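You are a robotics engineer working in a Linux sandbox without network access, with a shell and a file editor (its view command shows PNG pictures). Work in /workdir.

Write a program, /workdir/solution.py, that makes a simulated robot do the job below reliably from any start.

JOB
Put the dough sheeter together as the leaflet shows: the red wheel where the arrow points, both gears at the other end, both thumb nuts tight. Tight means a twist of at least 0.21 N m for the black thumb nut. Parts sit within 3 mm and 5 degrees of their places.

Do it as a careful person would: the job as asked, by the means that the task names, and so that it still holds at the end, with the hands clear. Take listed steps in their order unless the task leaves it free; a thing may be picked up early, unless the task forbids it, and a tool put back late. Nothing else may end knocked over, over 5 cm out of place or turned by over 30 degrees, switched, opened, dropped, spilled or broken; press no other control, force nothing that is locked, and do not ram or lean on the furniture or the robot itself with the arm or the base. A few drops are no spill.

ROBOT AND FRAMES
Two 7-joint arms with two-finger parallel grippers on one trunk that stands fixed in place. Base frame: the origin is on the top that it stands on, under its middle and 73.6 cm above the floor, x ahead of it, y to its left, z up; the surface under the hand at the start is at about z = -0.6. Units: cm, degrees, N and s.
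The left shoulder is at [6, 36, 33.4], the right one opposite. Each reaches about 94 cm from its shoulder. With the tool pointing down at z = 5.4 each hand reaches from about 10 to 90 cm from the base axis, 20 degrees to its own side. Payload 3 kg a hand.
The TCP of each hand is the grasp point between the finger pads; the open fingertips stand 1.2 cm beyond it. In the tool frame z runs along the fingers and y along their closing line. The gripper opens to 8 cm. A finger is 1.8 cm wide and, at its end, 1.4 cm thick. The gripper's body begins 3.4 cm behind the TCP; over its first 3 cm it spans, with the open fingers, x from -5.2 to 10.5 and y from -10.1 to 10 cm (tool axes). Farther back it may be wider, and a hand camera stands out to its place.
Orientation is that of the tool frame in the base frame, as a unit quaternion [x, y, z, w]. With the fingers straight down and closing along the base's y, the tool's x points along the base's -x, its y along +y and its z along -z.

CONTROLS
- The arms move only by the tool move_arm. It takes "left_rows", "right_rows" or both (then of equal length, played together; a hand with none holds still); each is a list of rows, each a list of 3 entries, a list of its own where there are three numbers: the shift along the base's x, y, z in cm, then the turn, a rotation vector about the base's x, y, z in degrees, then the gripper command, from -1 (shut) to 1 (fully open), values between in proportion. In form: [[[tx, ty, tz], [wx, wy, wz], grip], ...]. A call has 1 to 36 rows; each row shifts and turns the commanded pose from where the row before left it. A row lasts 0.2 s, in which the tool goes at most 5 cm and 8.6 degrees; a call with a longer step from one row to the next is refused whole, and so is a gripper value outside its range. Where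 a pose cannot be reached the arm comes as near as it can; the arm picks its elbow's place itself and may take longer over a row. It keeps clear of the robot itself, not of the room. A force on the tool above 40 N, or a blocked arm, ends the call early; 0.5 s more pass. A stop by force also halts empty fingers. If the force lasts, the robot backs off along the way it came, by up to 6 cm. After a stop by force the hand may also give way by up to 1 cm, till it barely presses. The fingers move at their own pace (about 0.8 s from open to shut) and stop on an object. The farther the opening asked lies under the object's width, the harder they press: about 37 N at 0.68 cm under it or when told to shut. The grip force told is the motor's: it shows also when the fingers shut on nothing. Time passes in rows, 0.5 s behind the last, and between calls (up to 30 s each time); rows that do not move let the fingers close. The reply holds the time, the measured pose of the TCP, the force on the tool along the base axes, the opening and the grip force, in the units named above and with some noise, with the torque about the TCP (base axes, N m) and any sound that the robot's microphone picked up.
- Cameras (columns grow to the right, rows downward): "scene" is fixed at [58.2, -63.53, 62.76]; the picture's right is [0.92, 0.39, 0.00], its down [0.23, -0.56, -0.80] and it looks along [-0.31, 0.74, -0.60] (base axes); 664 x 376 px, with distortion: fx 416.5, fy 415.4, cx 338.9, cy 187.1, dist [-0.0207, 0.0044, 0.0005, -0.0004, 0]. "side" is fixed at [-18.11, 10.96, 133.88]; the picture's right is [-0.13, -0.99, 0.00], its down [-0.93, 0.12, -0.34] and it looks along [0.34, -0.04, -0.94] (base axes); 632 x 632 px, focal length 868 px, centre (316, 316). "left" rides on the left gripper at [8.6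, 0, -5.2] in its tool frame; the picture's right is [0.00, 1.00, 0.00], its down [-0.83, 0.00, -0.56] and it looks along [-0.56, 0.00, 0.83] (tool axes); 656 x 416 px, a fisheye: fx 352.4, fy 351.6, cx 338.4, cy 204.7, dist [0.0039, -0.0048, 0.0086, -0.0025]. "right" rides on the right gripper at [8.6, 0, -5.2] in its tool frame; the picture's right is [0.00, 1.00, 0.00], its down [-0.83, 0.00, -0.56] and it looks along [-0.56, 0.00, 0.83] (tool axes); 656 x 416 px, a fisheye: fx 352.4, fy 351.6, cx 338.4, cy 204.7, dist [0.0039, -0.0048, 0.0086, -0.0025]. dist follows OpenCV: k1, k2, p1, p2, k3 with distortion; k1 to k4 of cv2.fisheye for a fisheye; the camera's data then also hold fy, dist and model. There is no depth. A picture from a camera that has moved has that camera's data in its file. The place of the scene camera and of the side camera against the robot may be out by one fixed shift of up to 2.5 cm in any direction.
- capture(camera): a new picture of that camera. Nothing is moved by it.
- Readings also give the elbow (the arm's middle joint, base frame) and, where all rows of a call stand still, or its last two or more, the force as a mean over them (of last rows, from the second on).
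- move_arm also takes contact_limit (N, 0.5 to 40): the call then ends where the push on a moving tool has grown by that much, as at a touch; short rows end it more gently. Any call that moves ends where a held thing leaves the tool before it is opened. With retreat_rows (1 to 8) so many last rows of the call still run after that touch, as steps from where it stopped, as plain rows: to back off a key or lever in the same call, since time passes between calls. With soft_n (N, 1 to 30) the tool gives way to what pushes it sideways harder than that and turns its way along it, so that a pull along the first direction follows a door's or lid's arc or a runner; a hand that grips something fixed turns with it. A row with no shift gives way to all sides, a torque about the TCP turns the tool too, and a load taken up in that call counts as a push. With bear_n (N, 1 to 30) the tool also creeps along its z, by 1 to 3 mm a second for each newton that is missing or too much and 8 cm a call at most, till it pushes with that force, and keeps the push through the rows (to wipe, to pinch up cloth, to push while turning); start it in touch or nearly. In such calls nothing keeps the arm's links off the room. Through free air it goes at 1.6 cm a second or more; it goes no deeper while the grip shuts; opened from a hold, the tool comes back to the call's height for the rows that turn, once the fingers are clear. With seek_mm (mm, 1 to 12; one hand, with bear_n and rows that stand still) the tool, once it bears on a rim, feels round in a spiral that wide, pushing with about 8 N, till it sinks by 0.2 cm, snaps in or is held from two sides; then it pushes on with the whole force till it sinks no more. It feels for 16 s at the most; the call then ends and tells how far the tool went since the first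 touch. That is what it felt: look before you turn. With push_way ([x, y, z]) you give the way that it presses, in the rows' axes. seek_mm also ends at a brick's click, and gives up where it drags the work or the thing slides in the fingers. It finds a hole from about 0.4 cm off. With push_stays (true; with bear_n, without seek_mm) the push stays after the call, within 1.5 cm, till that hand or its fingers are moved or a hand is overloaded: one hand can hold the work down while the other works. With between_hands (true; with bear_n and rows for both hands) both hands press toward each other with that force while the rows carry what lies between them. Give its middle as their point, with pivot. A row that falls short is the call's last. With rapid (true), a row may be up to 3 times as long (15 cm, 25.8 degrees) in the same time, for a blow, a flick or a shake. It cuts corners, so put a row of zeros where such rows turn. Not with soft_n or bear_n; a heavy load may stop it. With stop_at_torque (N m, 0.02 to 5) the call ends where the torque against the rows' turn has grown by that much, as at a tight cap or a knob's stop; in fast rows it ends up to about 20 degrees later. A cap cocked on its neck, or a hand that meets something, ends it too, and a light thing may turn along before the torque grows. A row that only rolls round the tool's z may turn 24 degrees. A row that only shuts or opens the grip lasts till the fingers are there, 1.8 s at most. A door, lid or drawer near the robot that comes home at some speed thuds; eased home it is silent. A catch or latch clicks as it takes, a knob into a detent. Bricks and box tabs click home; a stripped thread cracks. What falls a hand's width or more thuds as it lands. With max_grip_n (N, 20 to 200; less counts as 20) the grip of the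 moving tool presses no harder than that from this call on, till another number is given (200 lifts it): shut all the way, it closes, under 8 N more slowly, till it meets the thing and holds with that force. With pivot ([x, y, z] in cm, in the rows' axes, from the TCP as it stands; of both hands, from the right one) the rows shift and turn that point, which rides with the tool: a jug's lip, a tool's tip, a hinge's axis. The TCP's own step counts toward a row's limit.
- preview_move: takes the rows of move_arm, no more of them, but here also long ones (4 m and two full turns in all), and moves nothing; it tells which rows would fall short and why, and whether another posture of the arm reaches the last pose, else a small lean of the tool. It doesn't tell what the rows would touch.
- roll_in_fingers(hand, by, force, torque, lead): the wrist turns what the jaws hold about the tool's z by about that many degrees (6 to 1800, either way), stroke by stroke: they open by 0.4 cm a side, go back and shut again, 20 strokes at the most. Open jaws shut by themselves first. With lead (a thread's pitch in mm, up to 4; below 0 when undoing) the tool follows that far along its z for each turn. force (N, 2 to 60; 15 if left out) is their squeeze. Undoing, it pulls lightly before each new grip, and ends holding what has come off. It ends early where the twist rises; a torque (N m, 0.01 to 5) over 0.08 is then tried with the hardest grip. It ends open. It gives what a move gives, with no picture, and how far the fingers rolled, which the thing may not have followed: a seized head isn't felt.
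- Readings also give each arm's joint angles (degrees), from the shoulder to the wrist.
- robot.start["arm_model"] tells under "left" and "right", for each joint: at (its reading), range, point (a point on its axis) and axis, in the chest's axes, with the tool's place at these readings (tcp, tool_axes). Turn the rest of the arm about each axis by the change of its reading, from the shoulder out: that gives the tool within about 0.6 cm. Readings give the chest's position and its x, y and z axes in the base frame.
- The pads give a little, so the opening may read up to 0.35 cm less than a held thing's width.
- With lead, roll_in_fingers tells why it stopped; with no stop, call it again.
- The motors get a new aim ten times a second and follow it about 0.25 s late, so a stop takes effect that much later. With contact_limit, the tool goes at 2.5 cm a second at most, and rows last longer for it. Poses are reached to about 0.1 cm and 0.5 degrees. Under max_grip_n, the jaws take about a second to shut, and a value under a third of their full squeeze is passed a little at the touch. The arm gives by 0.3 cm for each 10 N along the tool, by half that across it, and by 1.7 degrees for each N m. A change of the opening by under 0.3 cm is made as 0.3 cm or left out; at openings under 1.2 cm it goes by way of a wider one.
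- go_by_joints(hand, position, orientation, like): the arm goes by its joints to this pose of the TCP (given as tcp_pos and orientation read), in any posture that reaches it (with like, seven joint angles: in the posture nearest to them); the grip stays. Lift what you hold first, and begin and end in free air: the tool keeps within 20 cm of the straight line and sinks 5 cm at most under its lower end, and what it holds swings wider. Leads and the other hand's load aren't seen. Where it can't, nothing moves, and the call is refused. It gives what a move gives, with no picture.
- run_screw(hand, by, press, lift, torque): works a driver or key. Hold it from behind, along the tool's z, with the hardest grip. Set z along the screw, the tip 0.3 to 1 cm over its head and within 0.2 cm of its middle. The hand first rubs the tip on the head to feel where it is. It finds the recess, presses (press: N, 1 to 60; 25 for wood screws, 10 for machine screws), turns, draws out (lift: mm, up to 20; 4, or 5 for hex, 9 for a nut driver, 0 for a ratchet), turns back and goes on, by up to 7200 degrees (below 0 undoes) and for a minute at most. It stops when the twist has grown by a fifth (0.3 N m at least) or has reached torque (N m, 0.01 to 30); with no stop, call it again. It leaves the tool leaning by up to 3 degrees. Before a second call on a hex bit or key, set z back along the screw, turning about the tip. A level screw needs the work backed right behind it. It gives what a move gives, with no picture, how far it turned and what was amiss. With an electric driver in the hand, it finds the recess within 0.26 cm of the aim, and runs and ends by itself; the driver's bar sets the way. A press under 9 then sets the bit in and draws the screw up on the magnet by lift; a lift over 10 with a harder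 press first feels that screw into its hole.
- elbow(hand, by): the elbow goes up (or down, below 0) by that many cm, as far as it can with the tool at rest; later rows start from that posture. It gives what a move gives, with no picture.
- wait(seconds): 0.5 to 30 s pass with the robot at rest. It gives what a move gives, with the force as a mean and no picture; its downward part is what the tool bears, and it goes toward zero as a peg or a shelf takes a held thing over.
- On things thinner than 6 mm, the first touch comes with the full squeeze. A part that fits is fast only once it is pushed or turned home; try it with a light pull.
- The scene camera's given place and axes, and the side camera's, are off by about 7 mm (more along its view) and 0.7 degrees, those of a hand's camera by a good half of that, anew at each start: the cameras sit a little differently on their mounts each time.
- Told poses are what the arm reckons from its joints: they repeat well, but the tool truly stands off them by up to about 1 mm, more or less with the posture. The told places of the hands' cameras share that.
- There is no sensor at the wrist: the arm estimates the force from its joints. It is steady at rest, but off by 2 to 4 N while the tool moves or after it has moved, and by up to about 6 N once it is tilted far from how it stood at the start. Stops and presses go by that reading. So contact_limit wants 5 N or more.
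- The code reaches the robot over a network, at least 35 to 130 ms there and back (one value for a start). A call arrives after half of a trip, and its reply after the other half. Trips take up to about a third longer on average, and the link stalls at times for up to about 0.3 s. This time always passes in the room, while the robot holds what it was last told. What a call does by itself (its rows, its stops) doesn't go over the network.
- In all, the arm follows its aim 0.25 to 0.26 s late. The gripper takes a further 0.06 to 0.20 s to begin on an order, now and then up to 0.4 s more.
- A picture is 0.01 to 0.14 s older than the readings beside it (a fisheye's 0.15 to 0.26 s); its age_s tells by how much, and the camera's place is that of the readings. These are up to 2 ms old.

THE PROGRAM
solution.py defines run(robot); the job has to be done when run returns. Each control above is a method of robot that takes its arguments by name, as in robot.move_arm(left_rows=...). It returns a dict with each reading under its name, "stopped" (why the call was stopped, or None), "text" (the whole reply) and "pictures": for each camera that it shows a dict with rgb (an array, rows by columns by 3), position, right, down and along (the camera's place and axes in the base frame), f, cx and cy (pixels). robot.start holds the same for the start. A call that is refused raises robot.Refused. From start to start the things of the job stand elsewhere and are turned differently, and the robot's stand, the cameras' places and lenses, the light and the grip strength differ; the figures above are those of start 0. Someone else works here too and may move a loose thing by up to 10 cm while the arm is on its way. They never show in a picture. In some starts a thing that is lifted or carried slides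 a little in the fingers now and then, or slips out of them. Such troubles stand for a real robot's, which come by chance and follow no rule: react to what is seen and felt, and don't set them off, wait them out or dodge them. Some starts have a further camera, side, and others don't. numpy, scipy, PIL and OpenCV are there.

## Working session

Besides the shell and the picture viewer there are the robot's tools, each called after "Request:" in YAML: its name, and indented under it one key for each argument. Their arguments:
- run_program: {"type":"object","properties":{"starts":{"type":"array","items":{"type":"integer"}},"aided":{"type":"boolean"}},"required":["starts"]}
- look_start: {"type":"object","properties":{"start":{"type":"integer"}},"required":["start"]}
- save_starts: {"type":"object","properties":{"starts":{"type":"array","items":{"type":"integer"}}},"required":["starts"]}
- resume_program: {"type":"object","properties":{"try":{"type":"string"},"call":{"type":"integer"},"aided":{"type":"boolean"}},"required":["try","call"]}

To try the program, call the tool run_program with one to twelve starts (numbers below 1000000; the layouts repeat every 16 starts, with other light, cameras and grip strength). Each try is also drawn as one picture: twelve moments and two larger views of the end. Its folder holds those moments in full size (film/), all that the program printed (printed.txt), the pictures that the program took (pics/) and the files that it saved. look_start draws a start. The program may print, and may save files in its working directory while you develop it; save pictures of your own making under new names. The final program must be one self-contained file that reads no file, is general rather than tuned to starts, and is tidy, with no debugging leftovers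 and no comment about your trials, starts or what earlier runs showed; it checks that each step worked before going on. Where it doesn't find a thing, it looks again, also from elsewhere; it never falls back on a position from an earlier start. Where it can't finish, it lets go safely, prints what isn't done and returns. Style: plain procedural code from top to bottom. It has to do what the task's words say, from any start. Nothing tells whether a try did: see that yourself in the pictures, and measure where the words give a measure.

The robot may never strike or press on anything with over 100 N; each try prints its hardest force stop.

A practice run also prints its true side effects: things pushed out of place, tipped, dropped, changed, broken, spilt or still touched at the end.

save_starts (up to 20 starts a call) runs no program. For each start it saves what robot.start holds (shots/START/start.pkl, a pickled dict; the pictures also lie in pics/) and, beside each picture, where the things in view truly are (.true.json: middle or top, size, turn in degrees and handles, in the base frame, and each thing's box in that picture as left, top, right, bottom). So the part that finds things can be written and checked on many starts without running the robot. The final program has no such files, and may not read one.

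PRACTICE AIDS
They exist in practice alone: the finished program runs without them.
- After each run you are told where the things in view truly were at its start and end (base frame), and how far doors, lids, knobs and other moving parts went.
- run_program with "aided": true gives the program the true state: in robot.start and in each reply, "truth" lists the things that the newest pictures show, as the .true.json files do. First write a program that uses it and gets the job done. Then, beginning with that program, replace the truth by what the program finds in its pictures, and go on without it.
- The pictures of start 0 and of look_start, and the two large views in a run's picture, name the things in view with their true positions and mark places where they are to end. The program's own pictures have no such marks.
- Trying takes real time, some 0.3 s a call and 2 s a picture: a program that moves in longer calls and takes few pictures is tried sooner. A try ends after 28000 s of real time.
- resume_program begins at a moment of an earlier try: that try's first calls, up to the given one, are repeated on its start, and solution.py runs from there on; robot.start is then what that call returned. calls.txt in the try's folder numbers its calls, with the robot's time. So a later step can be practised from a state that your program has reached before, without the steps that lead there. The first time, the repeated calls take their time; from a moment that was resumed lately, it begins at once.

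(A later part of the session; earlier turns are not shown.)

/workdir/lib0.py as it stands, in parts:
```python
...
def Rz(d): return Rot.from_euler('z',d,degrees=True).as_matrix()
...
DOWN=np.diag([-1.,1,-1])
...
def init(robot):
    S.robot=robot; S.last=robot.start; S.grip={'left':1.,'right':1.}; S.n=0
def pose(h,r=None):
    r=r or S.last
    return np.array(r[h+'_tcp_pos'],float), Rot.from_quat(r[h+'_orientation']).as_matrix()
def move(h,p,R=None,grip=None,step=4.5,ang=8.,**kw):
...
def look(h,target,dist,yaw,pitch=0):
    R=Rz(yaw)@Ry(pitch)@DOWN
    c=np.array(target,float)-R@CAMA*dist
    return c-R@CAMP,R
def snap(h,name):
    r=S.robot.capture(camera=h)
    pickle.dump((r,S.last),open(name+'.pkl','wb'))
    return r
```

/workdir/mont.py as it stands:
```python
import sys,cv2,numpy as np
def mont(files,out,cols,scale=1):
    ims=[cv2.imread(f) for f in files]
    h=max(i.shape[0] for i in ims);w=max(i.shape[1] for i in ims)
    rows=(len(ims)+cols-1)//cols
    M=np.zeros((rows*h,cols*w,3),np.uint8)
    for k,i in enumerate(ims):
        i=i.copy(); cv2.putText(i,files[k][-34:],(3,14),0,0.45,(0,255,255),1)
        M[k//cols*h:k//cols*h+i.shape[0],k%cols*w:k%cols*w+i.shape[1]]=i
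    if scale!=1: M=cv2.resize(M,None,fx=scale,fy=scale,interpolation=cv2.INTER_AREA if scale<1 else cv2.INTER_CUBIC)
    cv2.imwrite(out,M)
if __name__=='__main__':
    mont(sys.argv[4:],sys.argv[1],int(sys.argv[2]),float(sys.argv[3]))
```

Request:
run_program:
  starts: [0]
  aided: true

```text
start 0: the program ran to its end; ended at 27 s after 26 calls; force stops 0; side effects: none; picture: runs/002_start0/film.png
truly, at the start (base frame, cm): wheel roller middle [13.4, -9.2, 2.4], turned 93.0 degrees; plain roller middle [33.8, -24.1, 4.4], turned -96.0 degrees; brass block middle [41.0, 18.8, 1.6], turned 91.0 degrees; brass block middle [27.7, 6.9, 1.3], turned -144.0 degrees; brass block middle [18.6, 8.8, 0.5], turned 43.0 degrees; brass block middle [35.3, -3.7, 1.3], turned 33.0 degrees; green bridge middle [39.4, 32.2, 2.7], turned 90.0 degrees; white feed plate middle [46.4, -2.6, 0.6], turned 83.0 degrees; white feed plate middle [44.2, -19.1, 0.6], turned -78.0 degrees; black thumb nut middle [3.6, 21.1, 0.2], turned 140.0 degrees; black thumb nut middle [28.9, 19.2, 1.2], turned -11.0 degrees; leaflet middle [60.9, -2.7, 12.3], turned -91.0 degrees; sheeter parts board middle [33.7, 29.1, 0.4], turned -82.0 degrees
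truly, at the end (base frame, cm): wheel roller middle [13.4, -9.2, 2.4], turned 93.0 degrees; plain roller middle [33.8, -24.1, 4.4], turned -96.0 degrees; brass block middle [41.0, 18.8, 1.6], turned 91.0 degrees; brass block middle [27.7, 6.9, 1.3], turned -144.0 degrees; brass block middle [18.6, 8.8, 0.5], turned 43.0 degrees; brass block middle [35.3, -3.7, 1.3], turned 33.0 degrees; green bridge middle [39.4, 32.2, 2.7], turned 90.0 degrees; white feed plate middle [46.4, -2.6, 0.6], turned 83.0 degrees; white feed plate middle [44.2, -19.1, 0.6], turned -78.0 degrees; black thumb nut middle [3.6, 21.1, 0.2], turned 140.0 degrees; black thumb nut middle [28.9, 19.2, 1.2], turned -11.0 degrees; roller rest middle [29.2, -24.3, 2.0], turned -96.0 degrees; sheeter parts board middle [33.7, 29.1, 0.4], turned -82.0 degrees; leaflet middle [60.9, -2.7, 12.3], turned -91.0 degrees
e_ex__', '__repr__', '__setattr__', '__sizeof__', '__static_attributes__', '__str__', '__subclasshook__', '__weakref__', '_answer', '_n', 'start']
move left [35 35 35] err [-0.01  0.01 -0.02] 0.34 [-0.4, -50.1, 2.1, 158.6, 1.6, 71.2, 0.4] 0.7 []
clock: 1.4
left_tcp_pos: [34.99, 35.01, 34.98]
left_orientation: [0.0, 1.0, 0.0, 0.003]
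left_wrist_force: [1.4, 0.2, 0.8]
left_moment: [-0.04, 0.17, -0.06]
left_gripper_width: 7.99
left_grasp_force: 0.1
left_joint angles: [-0.4, -50.1, 2.1, 158.6, 1.6, 71.2, 0.4]
left_elbow: [-13.01, 35.61, 60.0]
right_tcp_pos: [61.27, -12.52, 40.58]
right_orientation: [0.0, 1.0, 0.0, 0.0]
right_wrist_force: [-0.3, -0.7, -0.5]
right_moment: [0.13, 0.03, 0.01]
right_gripper_width: 7.99
right_grasp_force: 0.1
right_joint angles: [18.6, 7.0, 4.7, 98.7, -0.6, 74.3, 23.5]
right_elbow: [17.19, -31.49, 63.8]
left joints allow a turn about the tool's z of: [270.0, -150.0]
chest position: [-0.02, -0.0, 33.4]
chest axes: [[1.0, 0.0, 0.0], [0.0, 1.0, 0.0], [0.0, 0.0, 1.0]]
move right [ 35 -25  38] err [-0.02  0.   -0.01] 0.36 [17.7, -46.2, 2.5, 152.1, 1.9, 73.9, 18.9] 0.88 []
0.7770214080810547 dict_keys(['stopped', 'text', 'taken', 'truth', 'pictures']) taken
move right [ 38 -14  22] err [0.06 0.   0.01] 0.48 [16.0, -23.0, 22.7, 163.9, -0.9, 26.0, 38.9] 0.75 []
move right [38 -3 22] err [-0.05  0.04  0.  ] 0.24 [11.8, -10.5, 36.7, 150.2, -10.7, 28.5, 57.5] 0.58 []
move right [38  8 22] err [-0.02  0.02  0.03] 0.07 [13.0, 7.1, 43.1, 132.0, -28.7, 37.7, 77.6] 0.61 []
move right [30 -3 30] err [-0.02 -0.05  0.  ] 0.5 [21.4, -26.1, 31.3, 146.7, 16.0, 56.8, 40.9] 0.68 []
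move right [25.98  1.   22.3 ] err [ 0.04  0.09 -0.04] 0.38 [21.8, -15.4, 40.8, 149.5, 14.7, 43.3, 51.0] 0.52 []
move right [33.43  1.   23.32] err [ 0.03 -0.02  0.01] 0.37 [16.0, 2.5, 31.1, 129.9, 18.3, 66.3, 37.0] 0.66 []
move right [28.13 -3.62 22.3 ] err [ 0.01 -0.07 -0.04] 0.24 [25.0, -19.8, 32.0, 154.7, 15.3, 43.4, -5.8] 0.9 []
move right [32.   -5.03 22.3 ] err [-0.05  0.03 -0.03] 0.18 [27.9, -16.0, 23.0, 152.8, 9.0, 42.4, -46.5] 0.79 []
move right [28.13  5.62 22.3 ] err [0.08 0.   0.  ] 0.24 [13.3, -5.6, 48.7, 140.6, 6.1, 43.4, 107.5] 1.92 []
move right [32.    7.02 22.3 ] err [ 0.04  0.01 -0.05] 0.36 [-35.2, -34.0, 90.9, 132.0, 42.9, 55.9, 118.5] 0.82 []
move right [20.45  1.   21.49] err [-0.07  0.    0.12] 0.59 [12.1, -36.5, 67.2, 156.9, 31.3, 38.6, 51.0] 1.42 []
move right [ 30 -25  30] err [-0.08  0.03 -0.02] 0.36 [7.8, -56.4, 16.8, 167.6, 15.0, 68.4, 11.3] 0.91 []
```

```bash
cd /workdir; ls runs/002_start0 runs/002_start0/pics; cat runs/002_start0/calls.txt | head -8; P=runs/002_start0/pics; python mont.py v/a.png 2 1.5 $(ls $P/*right.png | sed -n 3,5p); python mont.py v/b.png 2 1.5 $(ls $P/*right.png | sed -n 6,11p)
```

```text
runs/002_start0:
a0.pkl
calls.txt
f0.pkl
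f1.pkl
f2.pkl
f3.pkl
f4.pkl
f5.pkl
f6.pkl
film
film.png
l0.pkl
l1.pkl
l2.pkl
pics
printed.txt
s.pkl
solution.py

runs/002_start0/pics:
000_left.json
000_left.png
000_right.json
000_right.png
000_scene.json
000_scene.png
000_side.json
000_side.png
003_right.json
003_right.png
006_right.json
006_right.png
008_right.json
008_right.png
010_right.json
010_right.png
014_right.json
014_right.png
016_right.json
016_right.png
018_right.json
018_right.png
021_right.json
021_right.png
023_right.json
023_right.png
026_right.json
026_right.png
028_right.json
028_right.png
031_scene.json
031_scene.png
1 1.4 s move_arm
2 3.4 s move_arm
3 3.5 s capture
4 5.1 s move_arm
5 5.2 s capture
6 6.4 s move_arm
7 6.5 s capture
8 7.7 s move_arm
```

View /workdir/v/a.png

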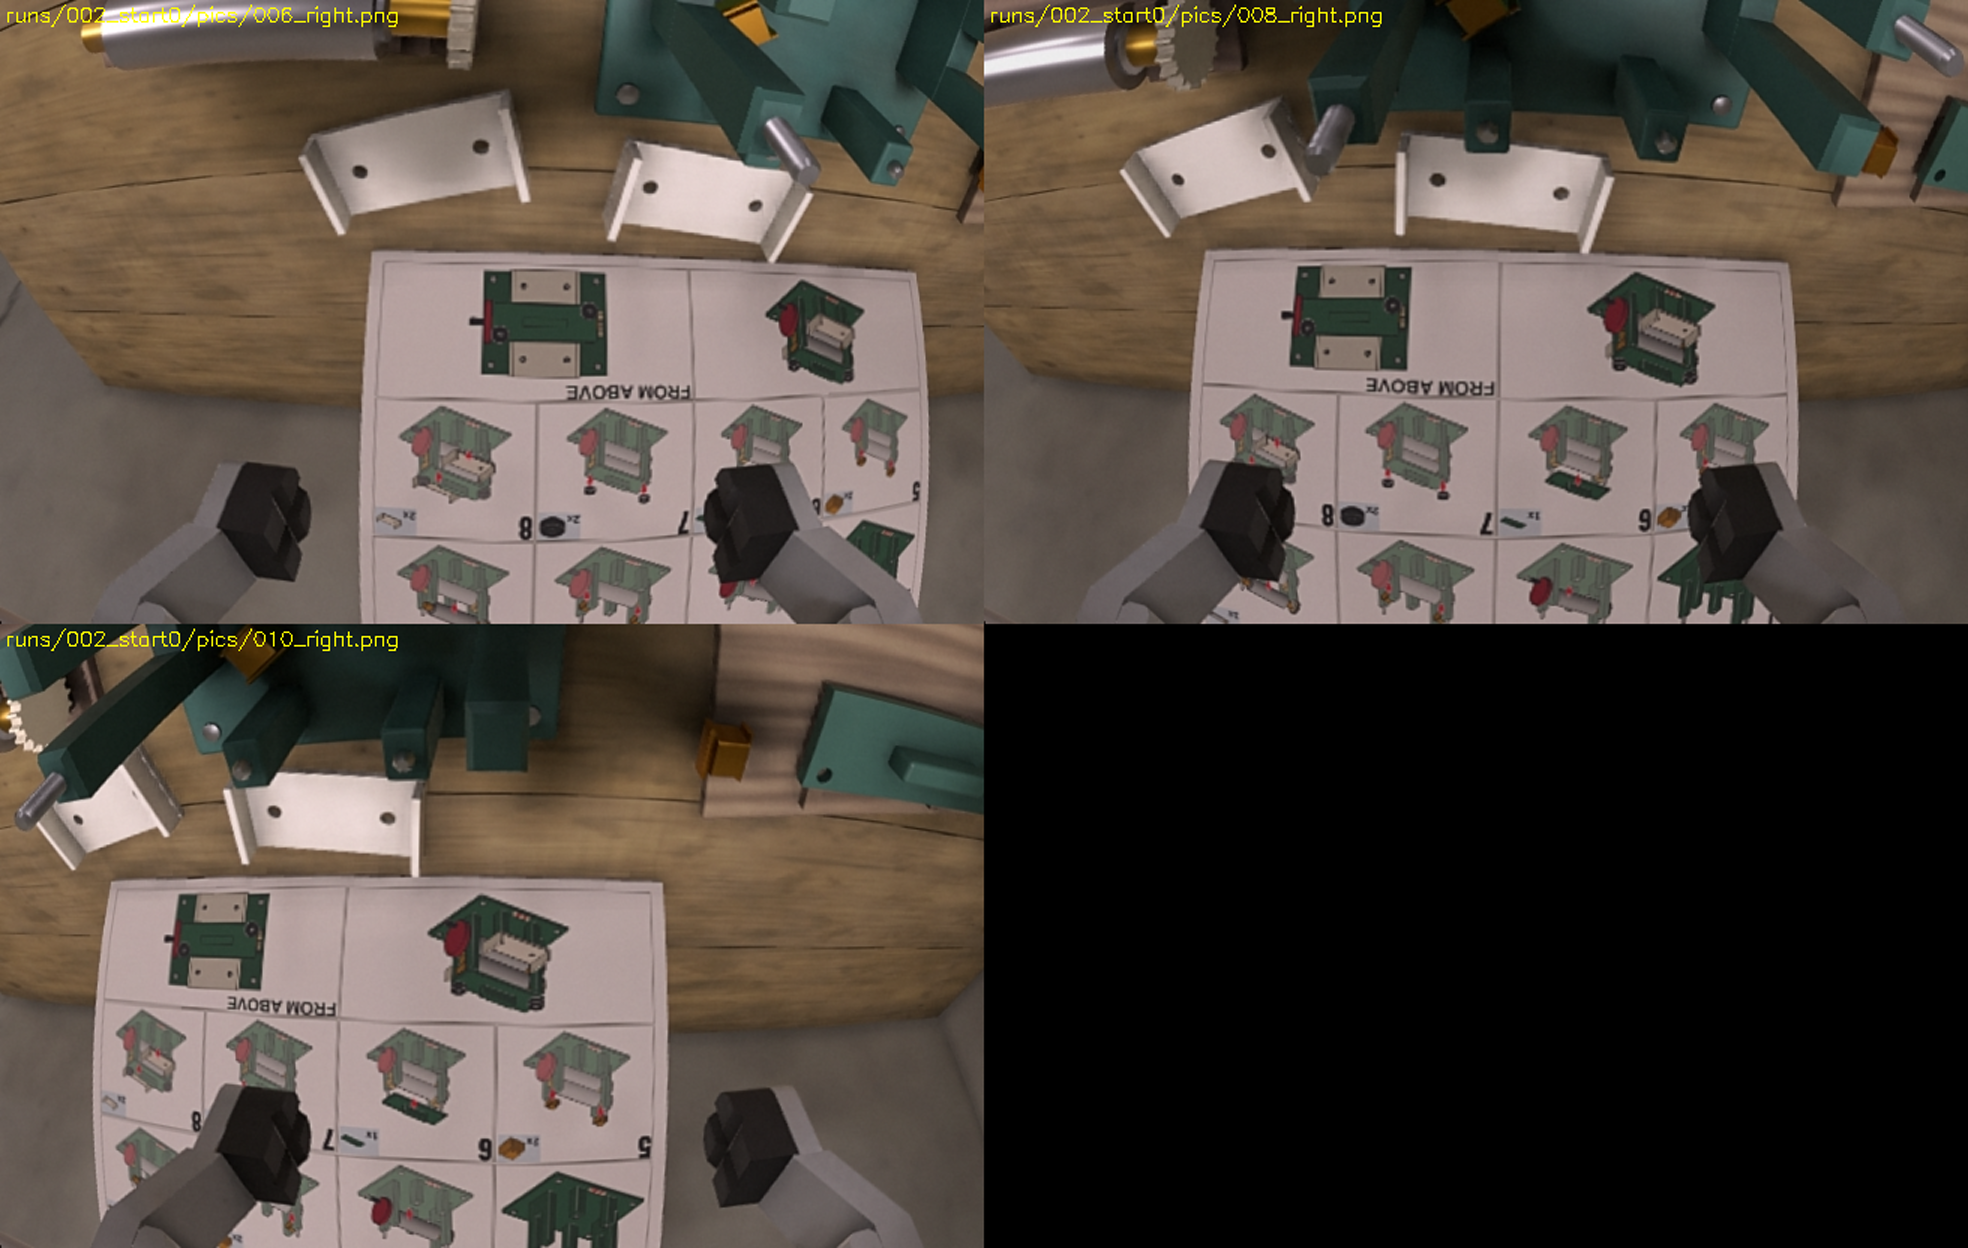

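View /workdir/v/b.png

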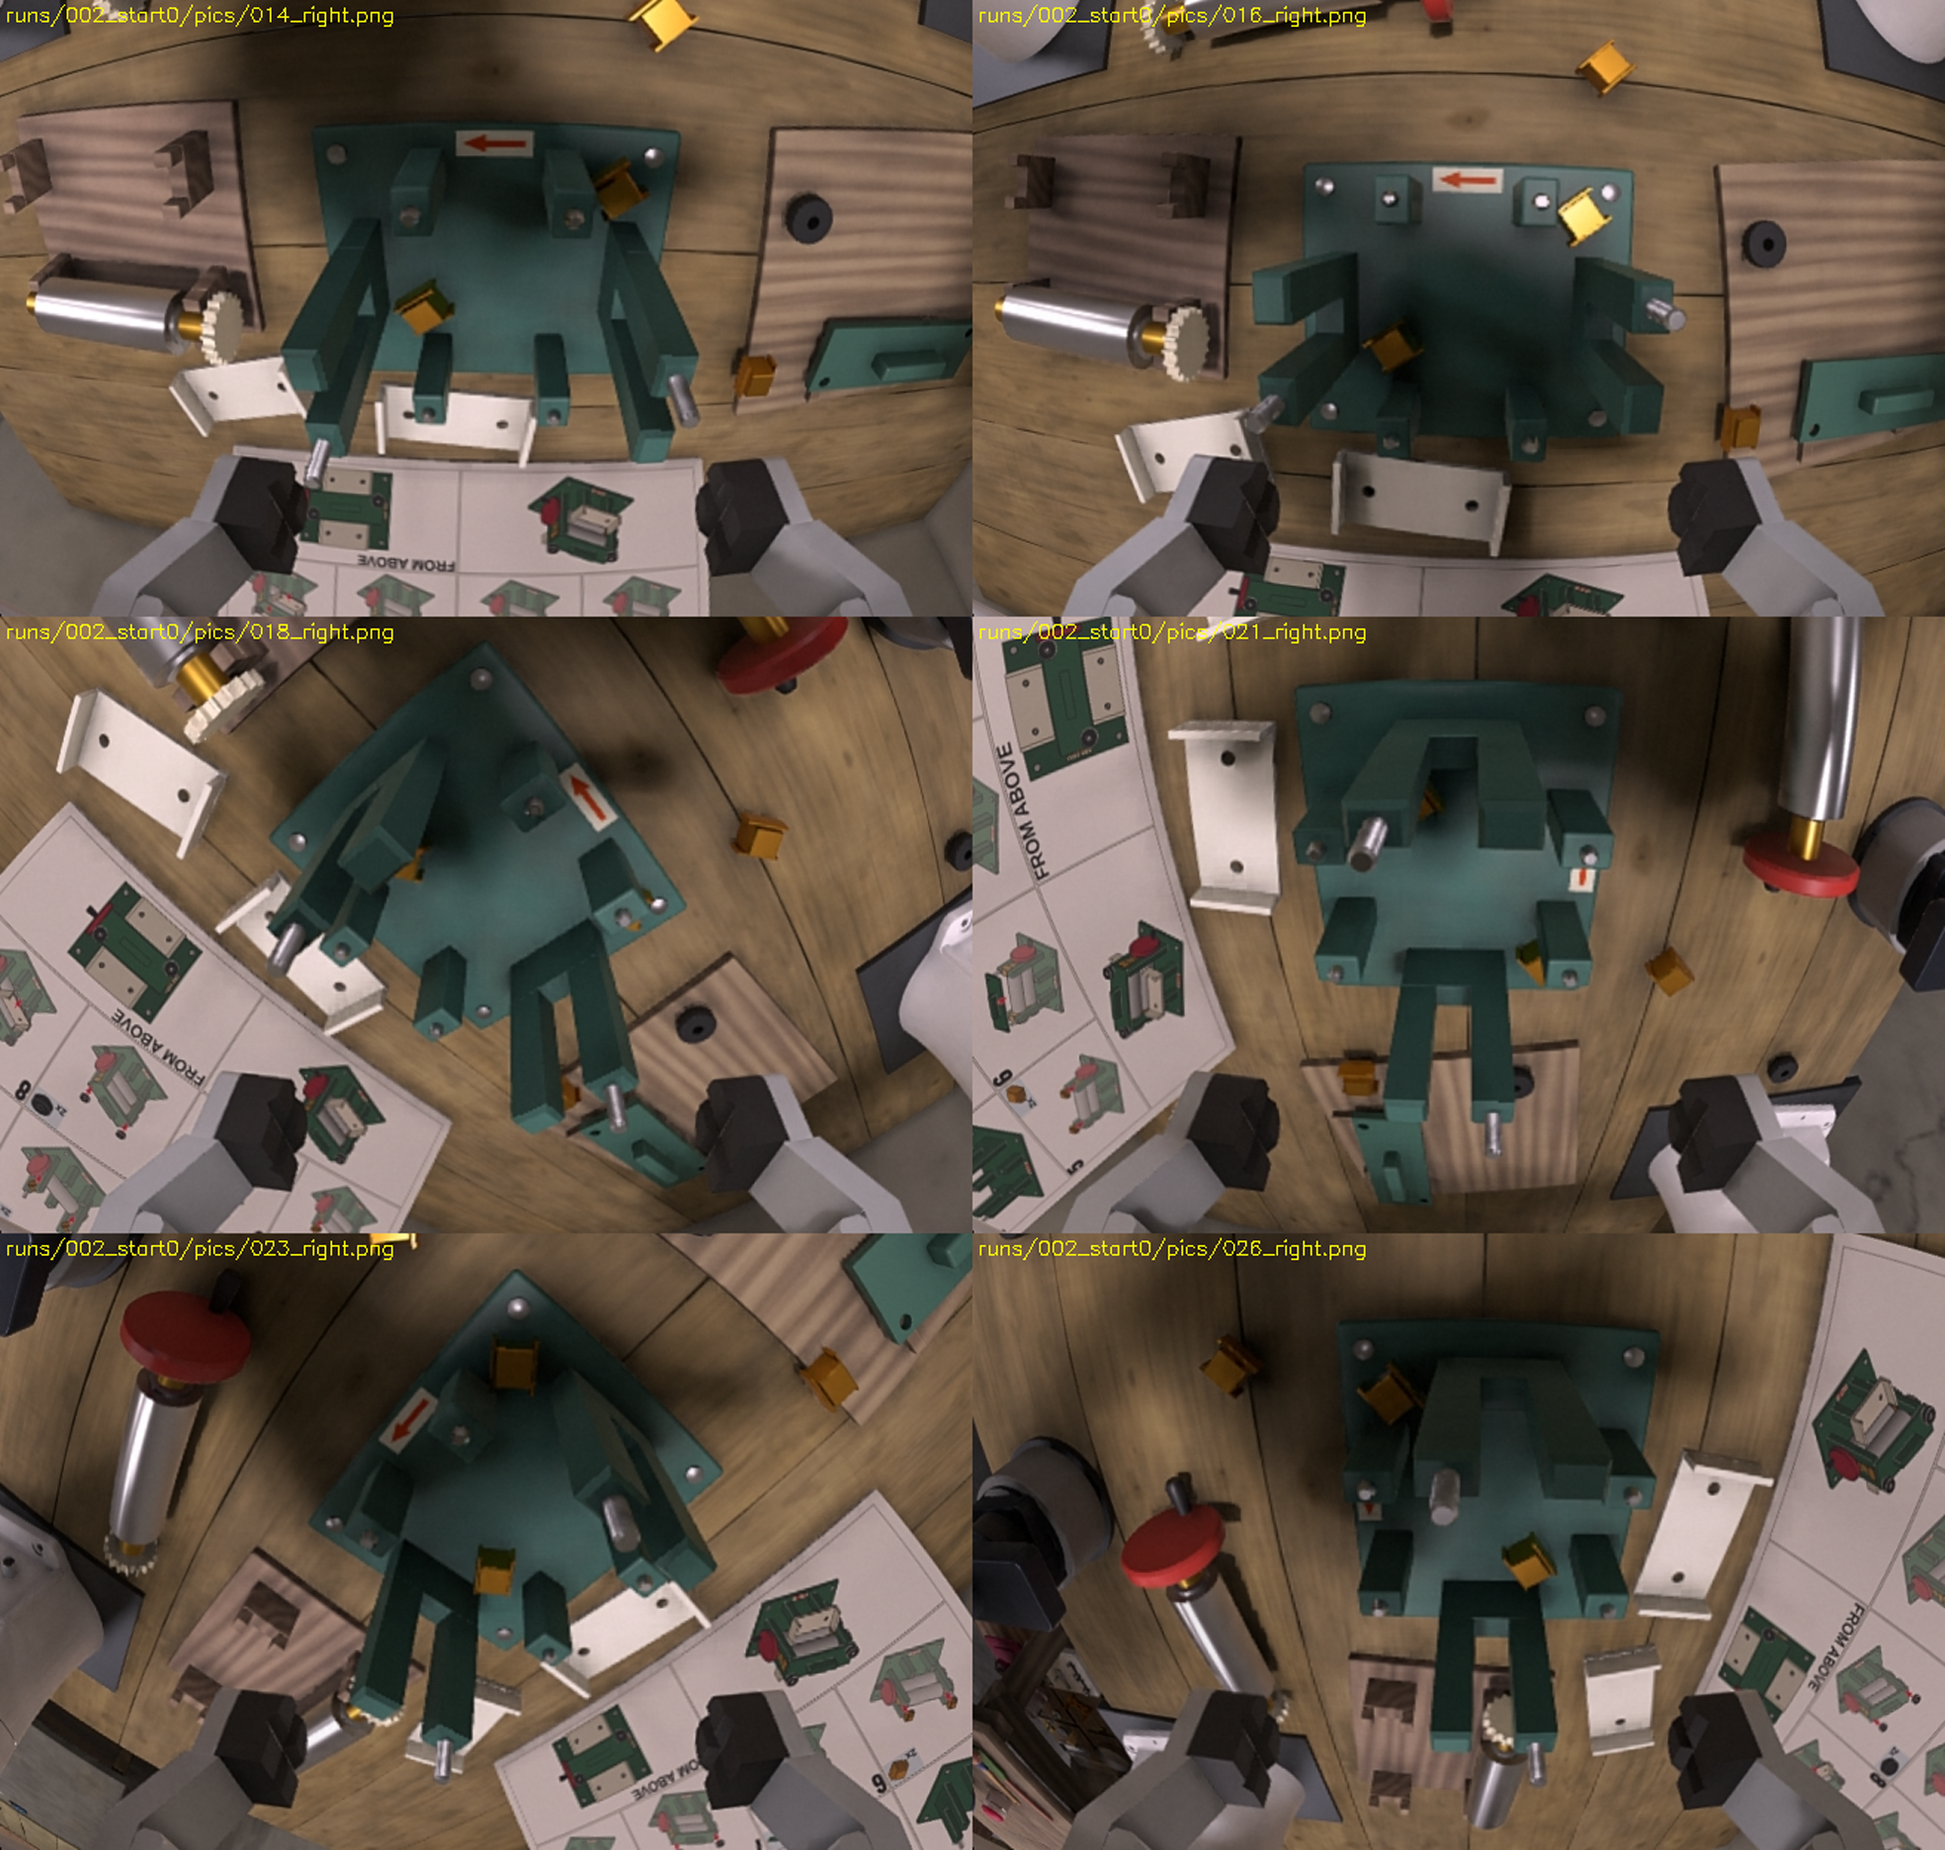

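```bash
cd /workdir; cat lib0.py > solution.py; cat >> solution.py <<'E'
def view(h,name,t,d,yaw,pitch,zmin=0):
    p,R=look(h,t,d,yaw,pitch)
    print(name)
    move(h,p,R); snap(h,name)
def up(h,z=24):
    p,R=pose(h); p[2]=z; move(h,p,R)
def run(robot):
    init(robot)
    move('left',[35,45,35],DOWN)
    move('right',[35,-25,38],DOWN)
    h='right'
    # leaflet
    for i,(y,z) in enumerate([(-12,5),(-12,12),(-2,12),(6,12),(-12,19),(-2,19),(6,19),(6,5)]):
        view(h,'leaf%d'%i,[52+z*0.55,y,z],19 if z>6 else 21,0,-12 if z>6 else 5)
    move(h,[35,-20,28],DOWN)
    for i,(yaw,pitch,d) in enumerate([(0,0,17),(0,25,18),(-60,0,17),(-90,-15,20),(60,0,17)]):
        view(h,'plate%d'%i,[44.2,-19.1,0.6],d+4,yaw,pitch)
    up(h)
    for i,(yaw,pitch,d) in enumerate([(0,0,20),(0,25,20),(-60,0,21),(60,0,20),(90,-10,22)]):
        view(h,'plain%d'%i,[33.8,-24.1,4.4],d,yaw,pitch)
    up(h)
    move(h,[22,-12,22],DOWN)
    for i,(yaw,pitch,d) in enumerate([(0,20,22),(60,10,22),(90,0,22),(130,0,22),(170,0,20)]):
        view(h,'wheel%d'%i,[13.4,-9.2,3],d,yaw,pitch)
    up(h,30)
    move(h,[30,-35,30],Rz(90)@DOWN)
    h='left'
    move(h,[30,25,25],DOWN)
    for i,(yaw,pitch,d) in enumerate([(0,0,14),(0,25,14),(-45,0,14),(-45,-20,17),(45,0,14)]):
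        view(h,'block%d'%i,[41,21,1.6],d+2,yaw-45,pitch)
    for i,(yaw,pitch,d) in enumerate([(-90,0,14),(-90,25,14),(-90,-20,16)]):
        view(h,'nut%d'%i,[28.9,19.2,1.2],d+2,yaw,pitch)
    up(h,15)
    for i,(yaw,pitch,d) in enumerate([(0,0,18),(0,25,18),(0,-20,18),(-90,0,18),(-45,-15,20)]):
        view(h,'bridge%d'%i,[39.4,32.2,2.7],d,yaw,pitch)
    up(h,22)
    for i,(t,yaw,pitch,d) in enumerate([([33,8,11],-90,0,16),([33,8,11],-90,-25,19),([33,8,11],-90,25,16),([33,8,11],-45,0,16),([33,8,11],0,0,16),([32,2,7],0,-20,26),([32,2,7],-45,-20,26)]):
        view(h,'fr%d'%i,t,d,yaw,pitch)
    up(h,26)
    snap('side','side');snap('scene','scene')
E
```

```text
(no output)
```

Request:
run_program:
  starts: [0]
  aided: true

```text
start 0: the program ran to its end; ended at 106 s after 100 calls; force stops 0; side effects: none; picture: runs/003_start0/film.png
truly, at the start (base frame, cm): wheel roller middle [13.4, -9.2, 2.4], turned 93.0 degrees; plain roller middle [33.8, -24.1, 4.4], turned -96.0 degrees; brass block middle [41.0, 18.8, 1.6], turned 91.0 degrees; brass block middle [27.7, 6.9, 1.3], turned -144.0 degrees; brass block middle [18.6, 8.8, 0.5], turned 43.0 degrees; brass block middle [35.3, -3.7, 1.3], turned 33.0 degrees; green bridge middle [39.4, 32.2, 2.7], turned 90.0 degrees; white feed plate middle [46.4, -2.6, 0.6], turned 83.0 degrees; white feed plate middle [44.2, -19.1, 0.6], turned -78.0 degrees; black thumb nut middle [3.6, 21.1, 0.2], turned 140.0 degrees; black thumb nut middle [28.9, 19.2, 1.2], turned -11.0 degrees; leaflet middle [60.9, -2.7, 12.3], turned -91.0 degrees; sheeter parts board middle [33.7, 29.1, 0.4], turned -82.0 degrees
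truly, at the end (base frame, cm): wheel roller middle [13.4, -9.2, 2.4], turned 93.0 degrees; plain roller middle [33.8, -24.1, 4.4], turned -96.0 degrees; brass block middle [41.0, 18.8, 1.6], turned 91.0 degrees; brass block middle [27.7, 6.9, 1.3], turned -144.0 degrees; brass block middle [18.6, 8.8, 0.5], turned 43.0 degrees; brass block middle [35.3, -3.7, 1.3], turned 33.0 degrees; green bridge middle [39.4, 32.2, 2.7], turned 90.0 degrees; white feed plate middle [46.4, -2.6, 0.6], turned 83.0 degrees; white feed plate middle [44.2, -19.1, 0.6], turned -78.0 degrees; black thumb nut middle [3.6, 21.1, 0.2], turned 140.0 degrees; black thumb nut middle [28.9, 19.2, 1.2], turned -11.0 degrees; roller rest middle [29.2, -24.3, 2.0], turned -96.0 degrees; sheeter parts board middle [33.7, 29.1, 0.4], turned -82.0 degrees; leaflet middle [60.9, -2.7, 12.3], turned -91.0 degrees
-13.5, 52.1, -7.1] 0.73 []
block2
move left [41.   21.4   9.63] err [-0.02  0.    0.02] 0.41 [6.2, 3.0, 15.8, 159.9, -3.4, 17.1, -65.1] 0.97 []
block3
move left [41.   26.56 10.76] err [ 0.01 -0.02 -0.01] 0.51 [-1.6, -0.9, 15.9, 160.5, 52.6, 24.9, -124.8] 0.65 []
block4
move left [40.6  21.    9.63] err [-0.03  0.06  0.01] 0.34 [7.6, 2.7, 15.2, 160.2, -2.8, 17.5, 25.6] 1.42 []
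nut0
move left [28.9  19.6   9.23] err [ 0.08 -0.02  0.06] 0.41 [-14.2, -13.7, 64.3, 173.7, 45.9, 17.7, -85.3] 1.45 []
nut1
move left [28.9  16.17  8.65] err [0.03 0.03 0.04] 0.66 [-39.9, -27.8, 99.4, 160.4, 21.0, 39.1, -53.5] 0.68 []
nut2
move left [28.9  23.94  9.78] err [ 0.08 -1.64 -0.33] 9.12 [-31.9, -40.7, 83.4, 173.8, 90.4, 46.8, -122.7] 0.82 []
move left [28.98 22.3  15.  ] err [ 0.12 -0.07 -5.24] 0.19 [-31.8, -44.1, 83.5, 173.8, 90.3, 50.0, -121.8] 0.42 []
bridge0
move left [37.88 32.2  12.38] err [-0.02  0.04 -0.  ] 0.43 [-61.7, -51.4, 85.7, 164.0, 74.2, 54.4, -42.1] 1.38 []
bridge1
move left [42.11 32.2  12.12] err [-0.06 -0.03  0.04] 0.39 [-89.5, -49.6, 97.4, 141.3, 49.7, 75.7, -33.8] 0.73 []
bridge2
move left [34.66 32.2  11.28] err [-0.03  0.05 -0.08] 0.56 [-46.5, -30.8, 86.4, 172.7, 112.0, 18.2, -67.0] 0.96 []
bridge3
move left [39.4  33.72 12.38] err [ 0.03 -0.09  0.07] 0.49 [-62.9, -29.9, 80.5, 163.6, 56.2, 35.8, -124.6] 1.42 []
bridge4
move left [35.52 36.08 12.96] err [0.04 0.07 0.03] 0.43 [-52.6, -34.4, 66.3, 173.1, 81.9, 39.5, -105.7] 0.93 []
move left [35.56 36.15 22.  ] err [-0.06 -0.05 -0.07] 0.11 [-50.1, -62.2, 53.5, 172.6, 66.9, 67.3, -94.6] 0.61 []
fr0
move left [33.    8.4  19.03] err [ 0.05 -0.02  0.05] 0.48 [-31.0, -61.5, 79.3, 151.3, 66.3, 70.3, -90.9] 0.98 []
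fr1
move left [33.   14.33 19.64] err [0.   0.02 0.04] 0.6 [-27.1, -53.4, 64.6, 166.3, 83.7, 68.3, -114.7] 0.68 []
fr2
move left [33.    4.97 18.45] err [ 0.05  0.03 -0.09] 0.39 [-38.1, -54.4, 90.8, 136.5, 38.0, 71.8, -68.4] 1.23 []
fr3
move left [32.72  8.28 19.03] err [-0.1   0.03  0.08] 0.34 [-28.3, -56.0, 78.2, 152.6, 63.6, 65.3, -43.5] 0.92 []
fr4
move left [32.6   8.   19.03] err [ 0.06 -0.07  0.05] 0.36 [-30.2, -62.9, 79.4, 151.5, 67.6, 71.0, -0.4] 0.9 []
fr5
move left [20.76  2.   20.25] err [-0.05  0.01 -0.05] 0.48 [7.5, -56.3, 78.2, 160.5, 53.6, 45.4, 36.8] 1.04 []
fr6
move left [24.06  9.94 20.25] err [ 0.14 -0.18  0.07] 0.5 [2.7, -88.7, 78.4, 173.6, 89.9, 74.1, -37.8] 1.02 []
move left [24.2   9.76 26.  ] err [-0.09  0.19 -0.01] 0.0 [4.9, -82.4, 61.8, 171.5, 71.9, 70.0, -34.9] 0.49 []
```

```bash
cd /workdir; cat > pk.py <<'E'
import pickle,cv2,numpy as np,sys
def load(f):
    r,last=pickle.load(open(f,'rb'))
    h=list(r['pictures'])[0]
    return r['pictures'][h],last,h
def sheet(run,names,out,cols,crop=None,sc=1,rot=False,gamma=1):
    ims=[]
    for n in names:
        p,_,_=load(f'{run}/{n}.pkl'); i=p['rgb'][:,:,::-1]
        if crop: i=i[crop[1]:crop[3],crop[0]:crop[2]]
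        if rot: i=i[::-1,::-1]
        i=(255*(i/255.)**gamma).astype(np.uint8)
        i=cv2.resize(i,None,fx=sc,fy=sc,interpolation=cv2.INTER_CUBIC); cv2.putText(i,n,(3,14),0,0.5,(0,255,255),1); ims.append(i)
    while len(ims)%cols: ims.append(ims[0]*0)
    cv2.imwrite(out,np.vstack([np.hstack(ims[k:k+cols]) for k in range(0,len(ims),cols)]))
E
python -c "
from pk import *
R='runs/003_start0'
sheet(R,['leaf%d'%i for i in [6,5,4,3,2,1,7,0]],'v/a.png',3,(180,70,500,320),2,True)
sheet(R,['plate%d'%i for i in range(5)]+['block%d'%i for i in range(5)]+['nut0','nut1'],'v/b.png',4,(228,110,448,300),2.2,gamma=0.8)
"
```

```text
(no output)
```

View /workdir/v/a.png

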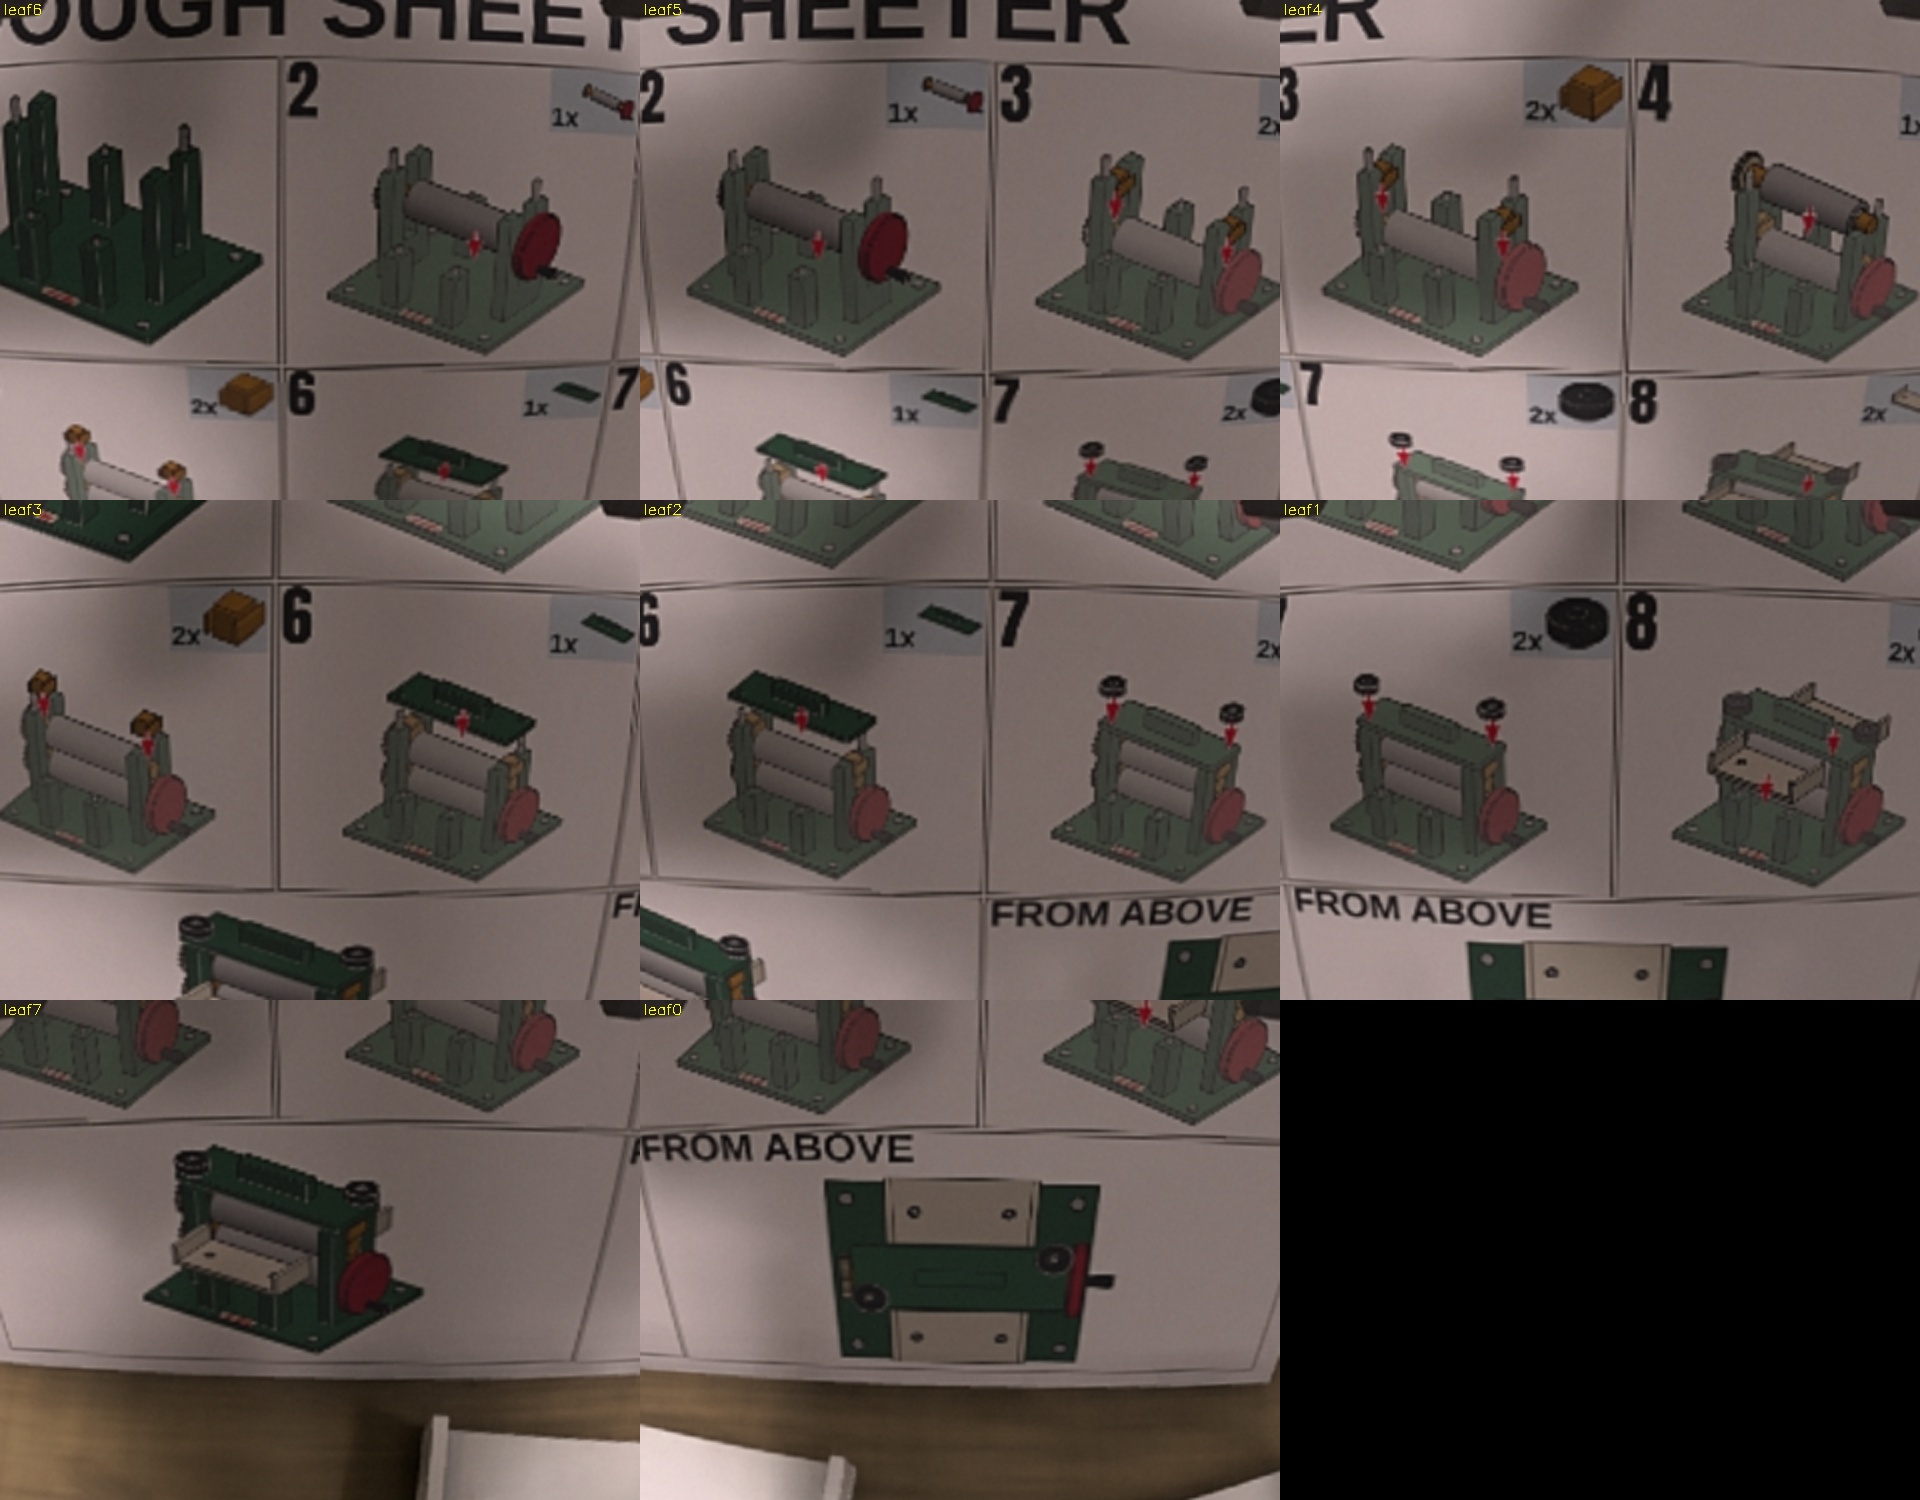

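View /workdir/v/b.png

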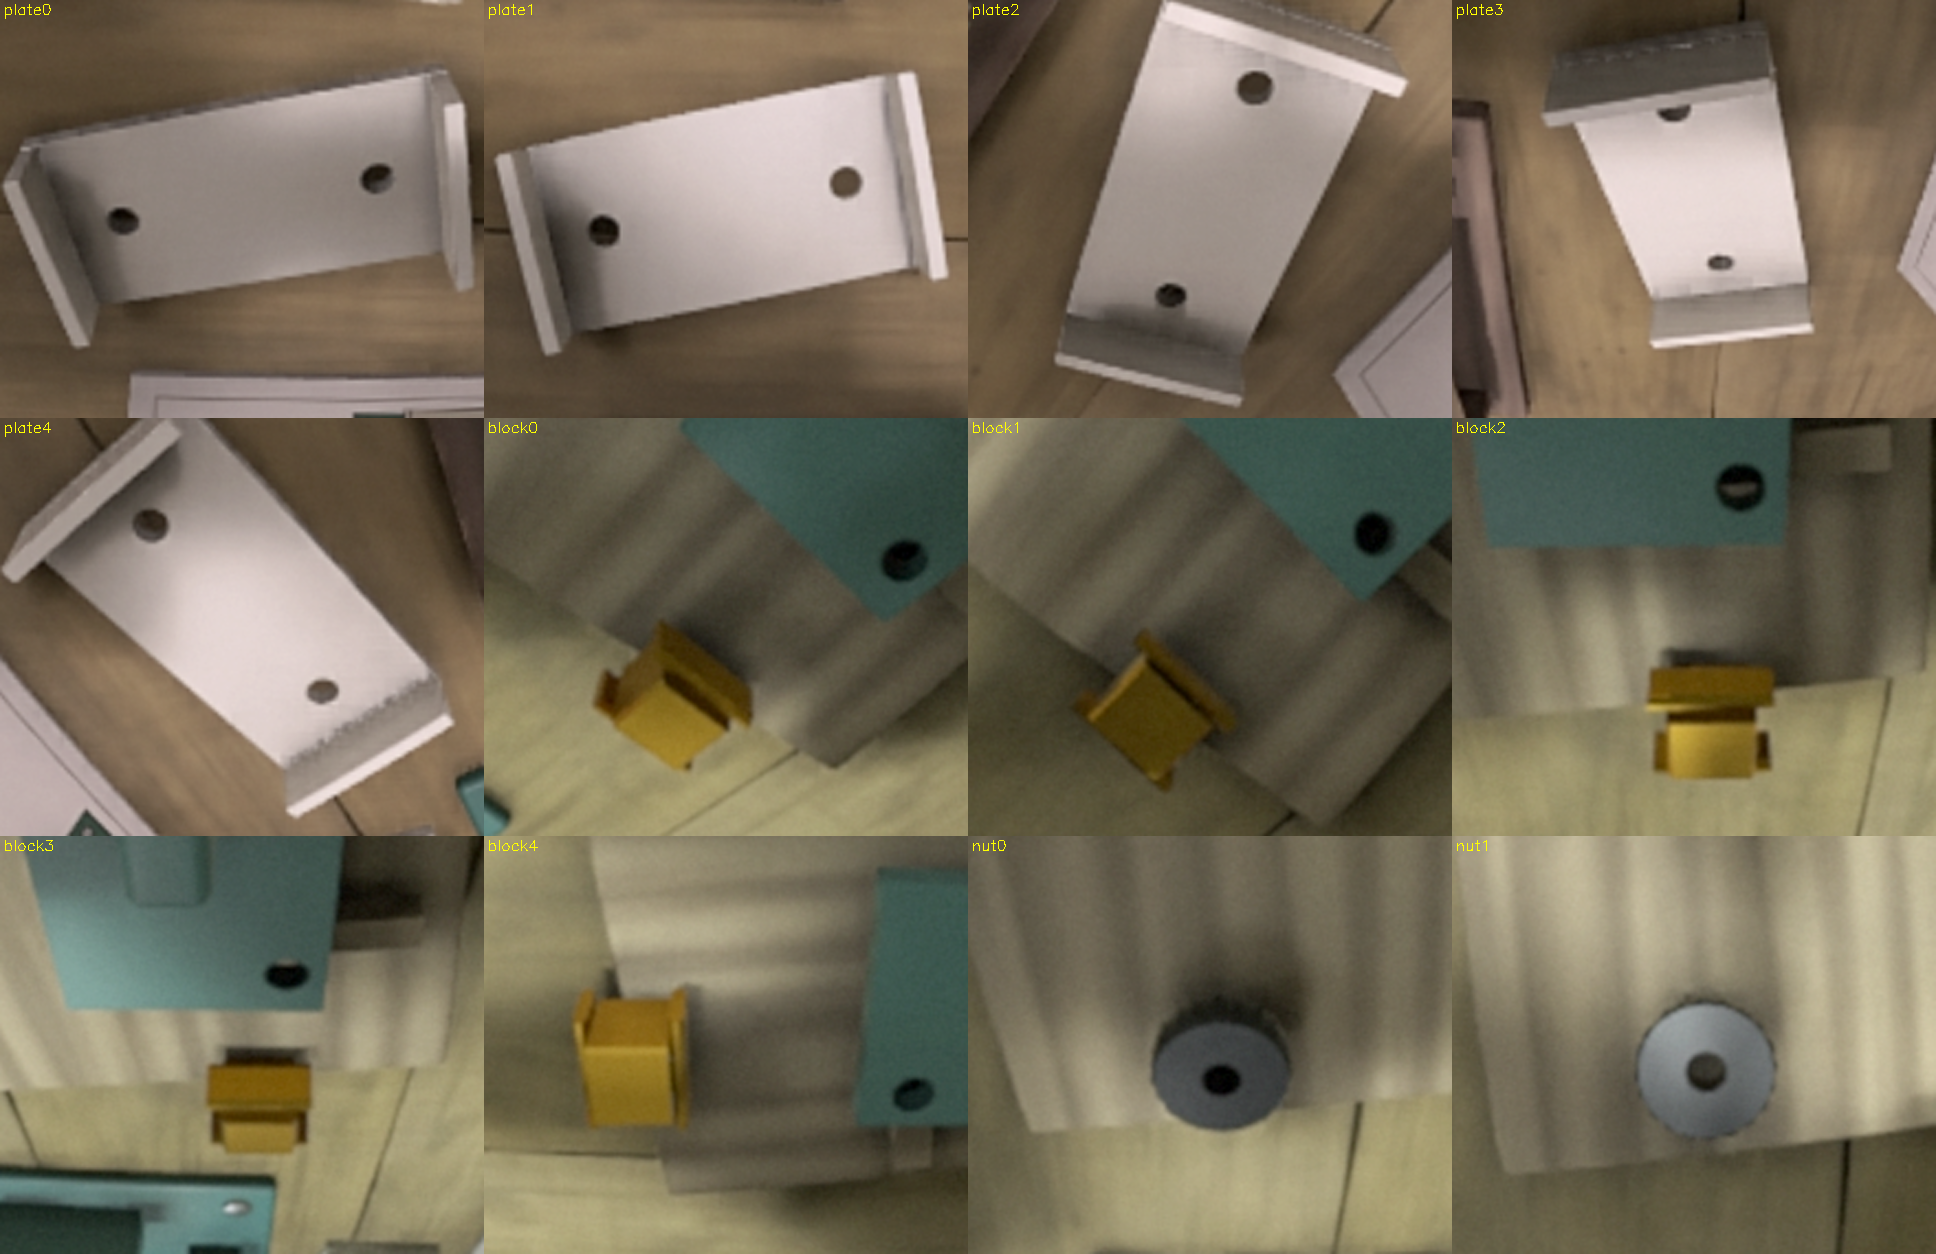

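```bash
cd /workdir; python -c "
from pk import *
R='runs/003_start0'
sheet(R,['plain%d'%i for i in range(5)]+['wheel%d'%i for i in range(5)]+['bridge0','bridge2'],'v/a.png',3,(128,30,548,330),1.5,gamma=0.8)
sheet(R,['fr%d'%i for i in [0,1,2,4,5,6]],'v/b.png',2,(98,0,578,416),1.7,gamma=0.7)
"
```

```text
(no output)
```

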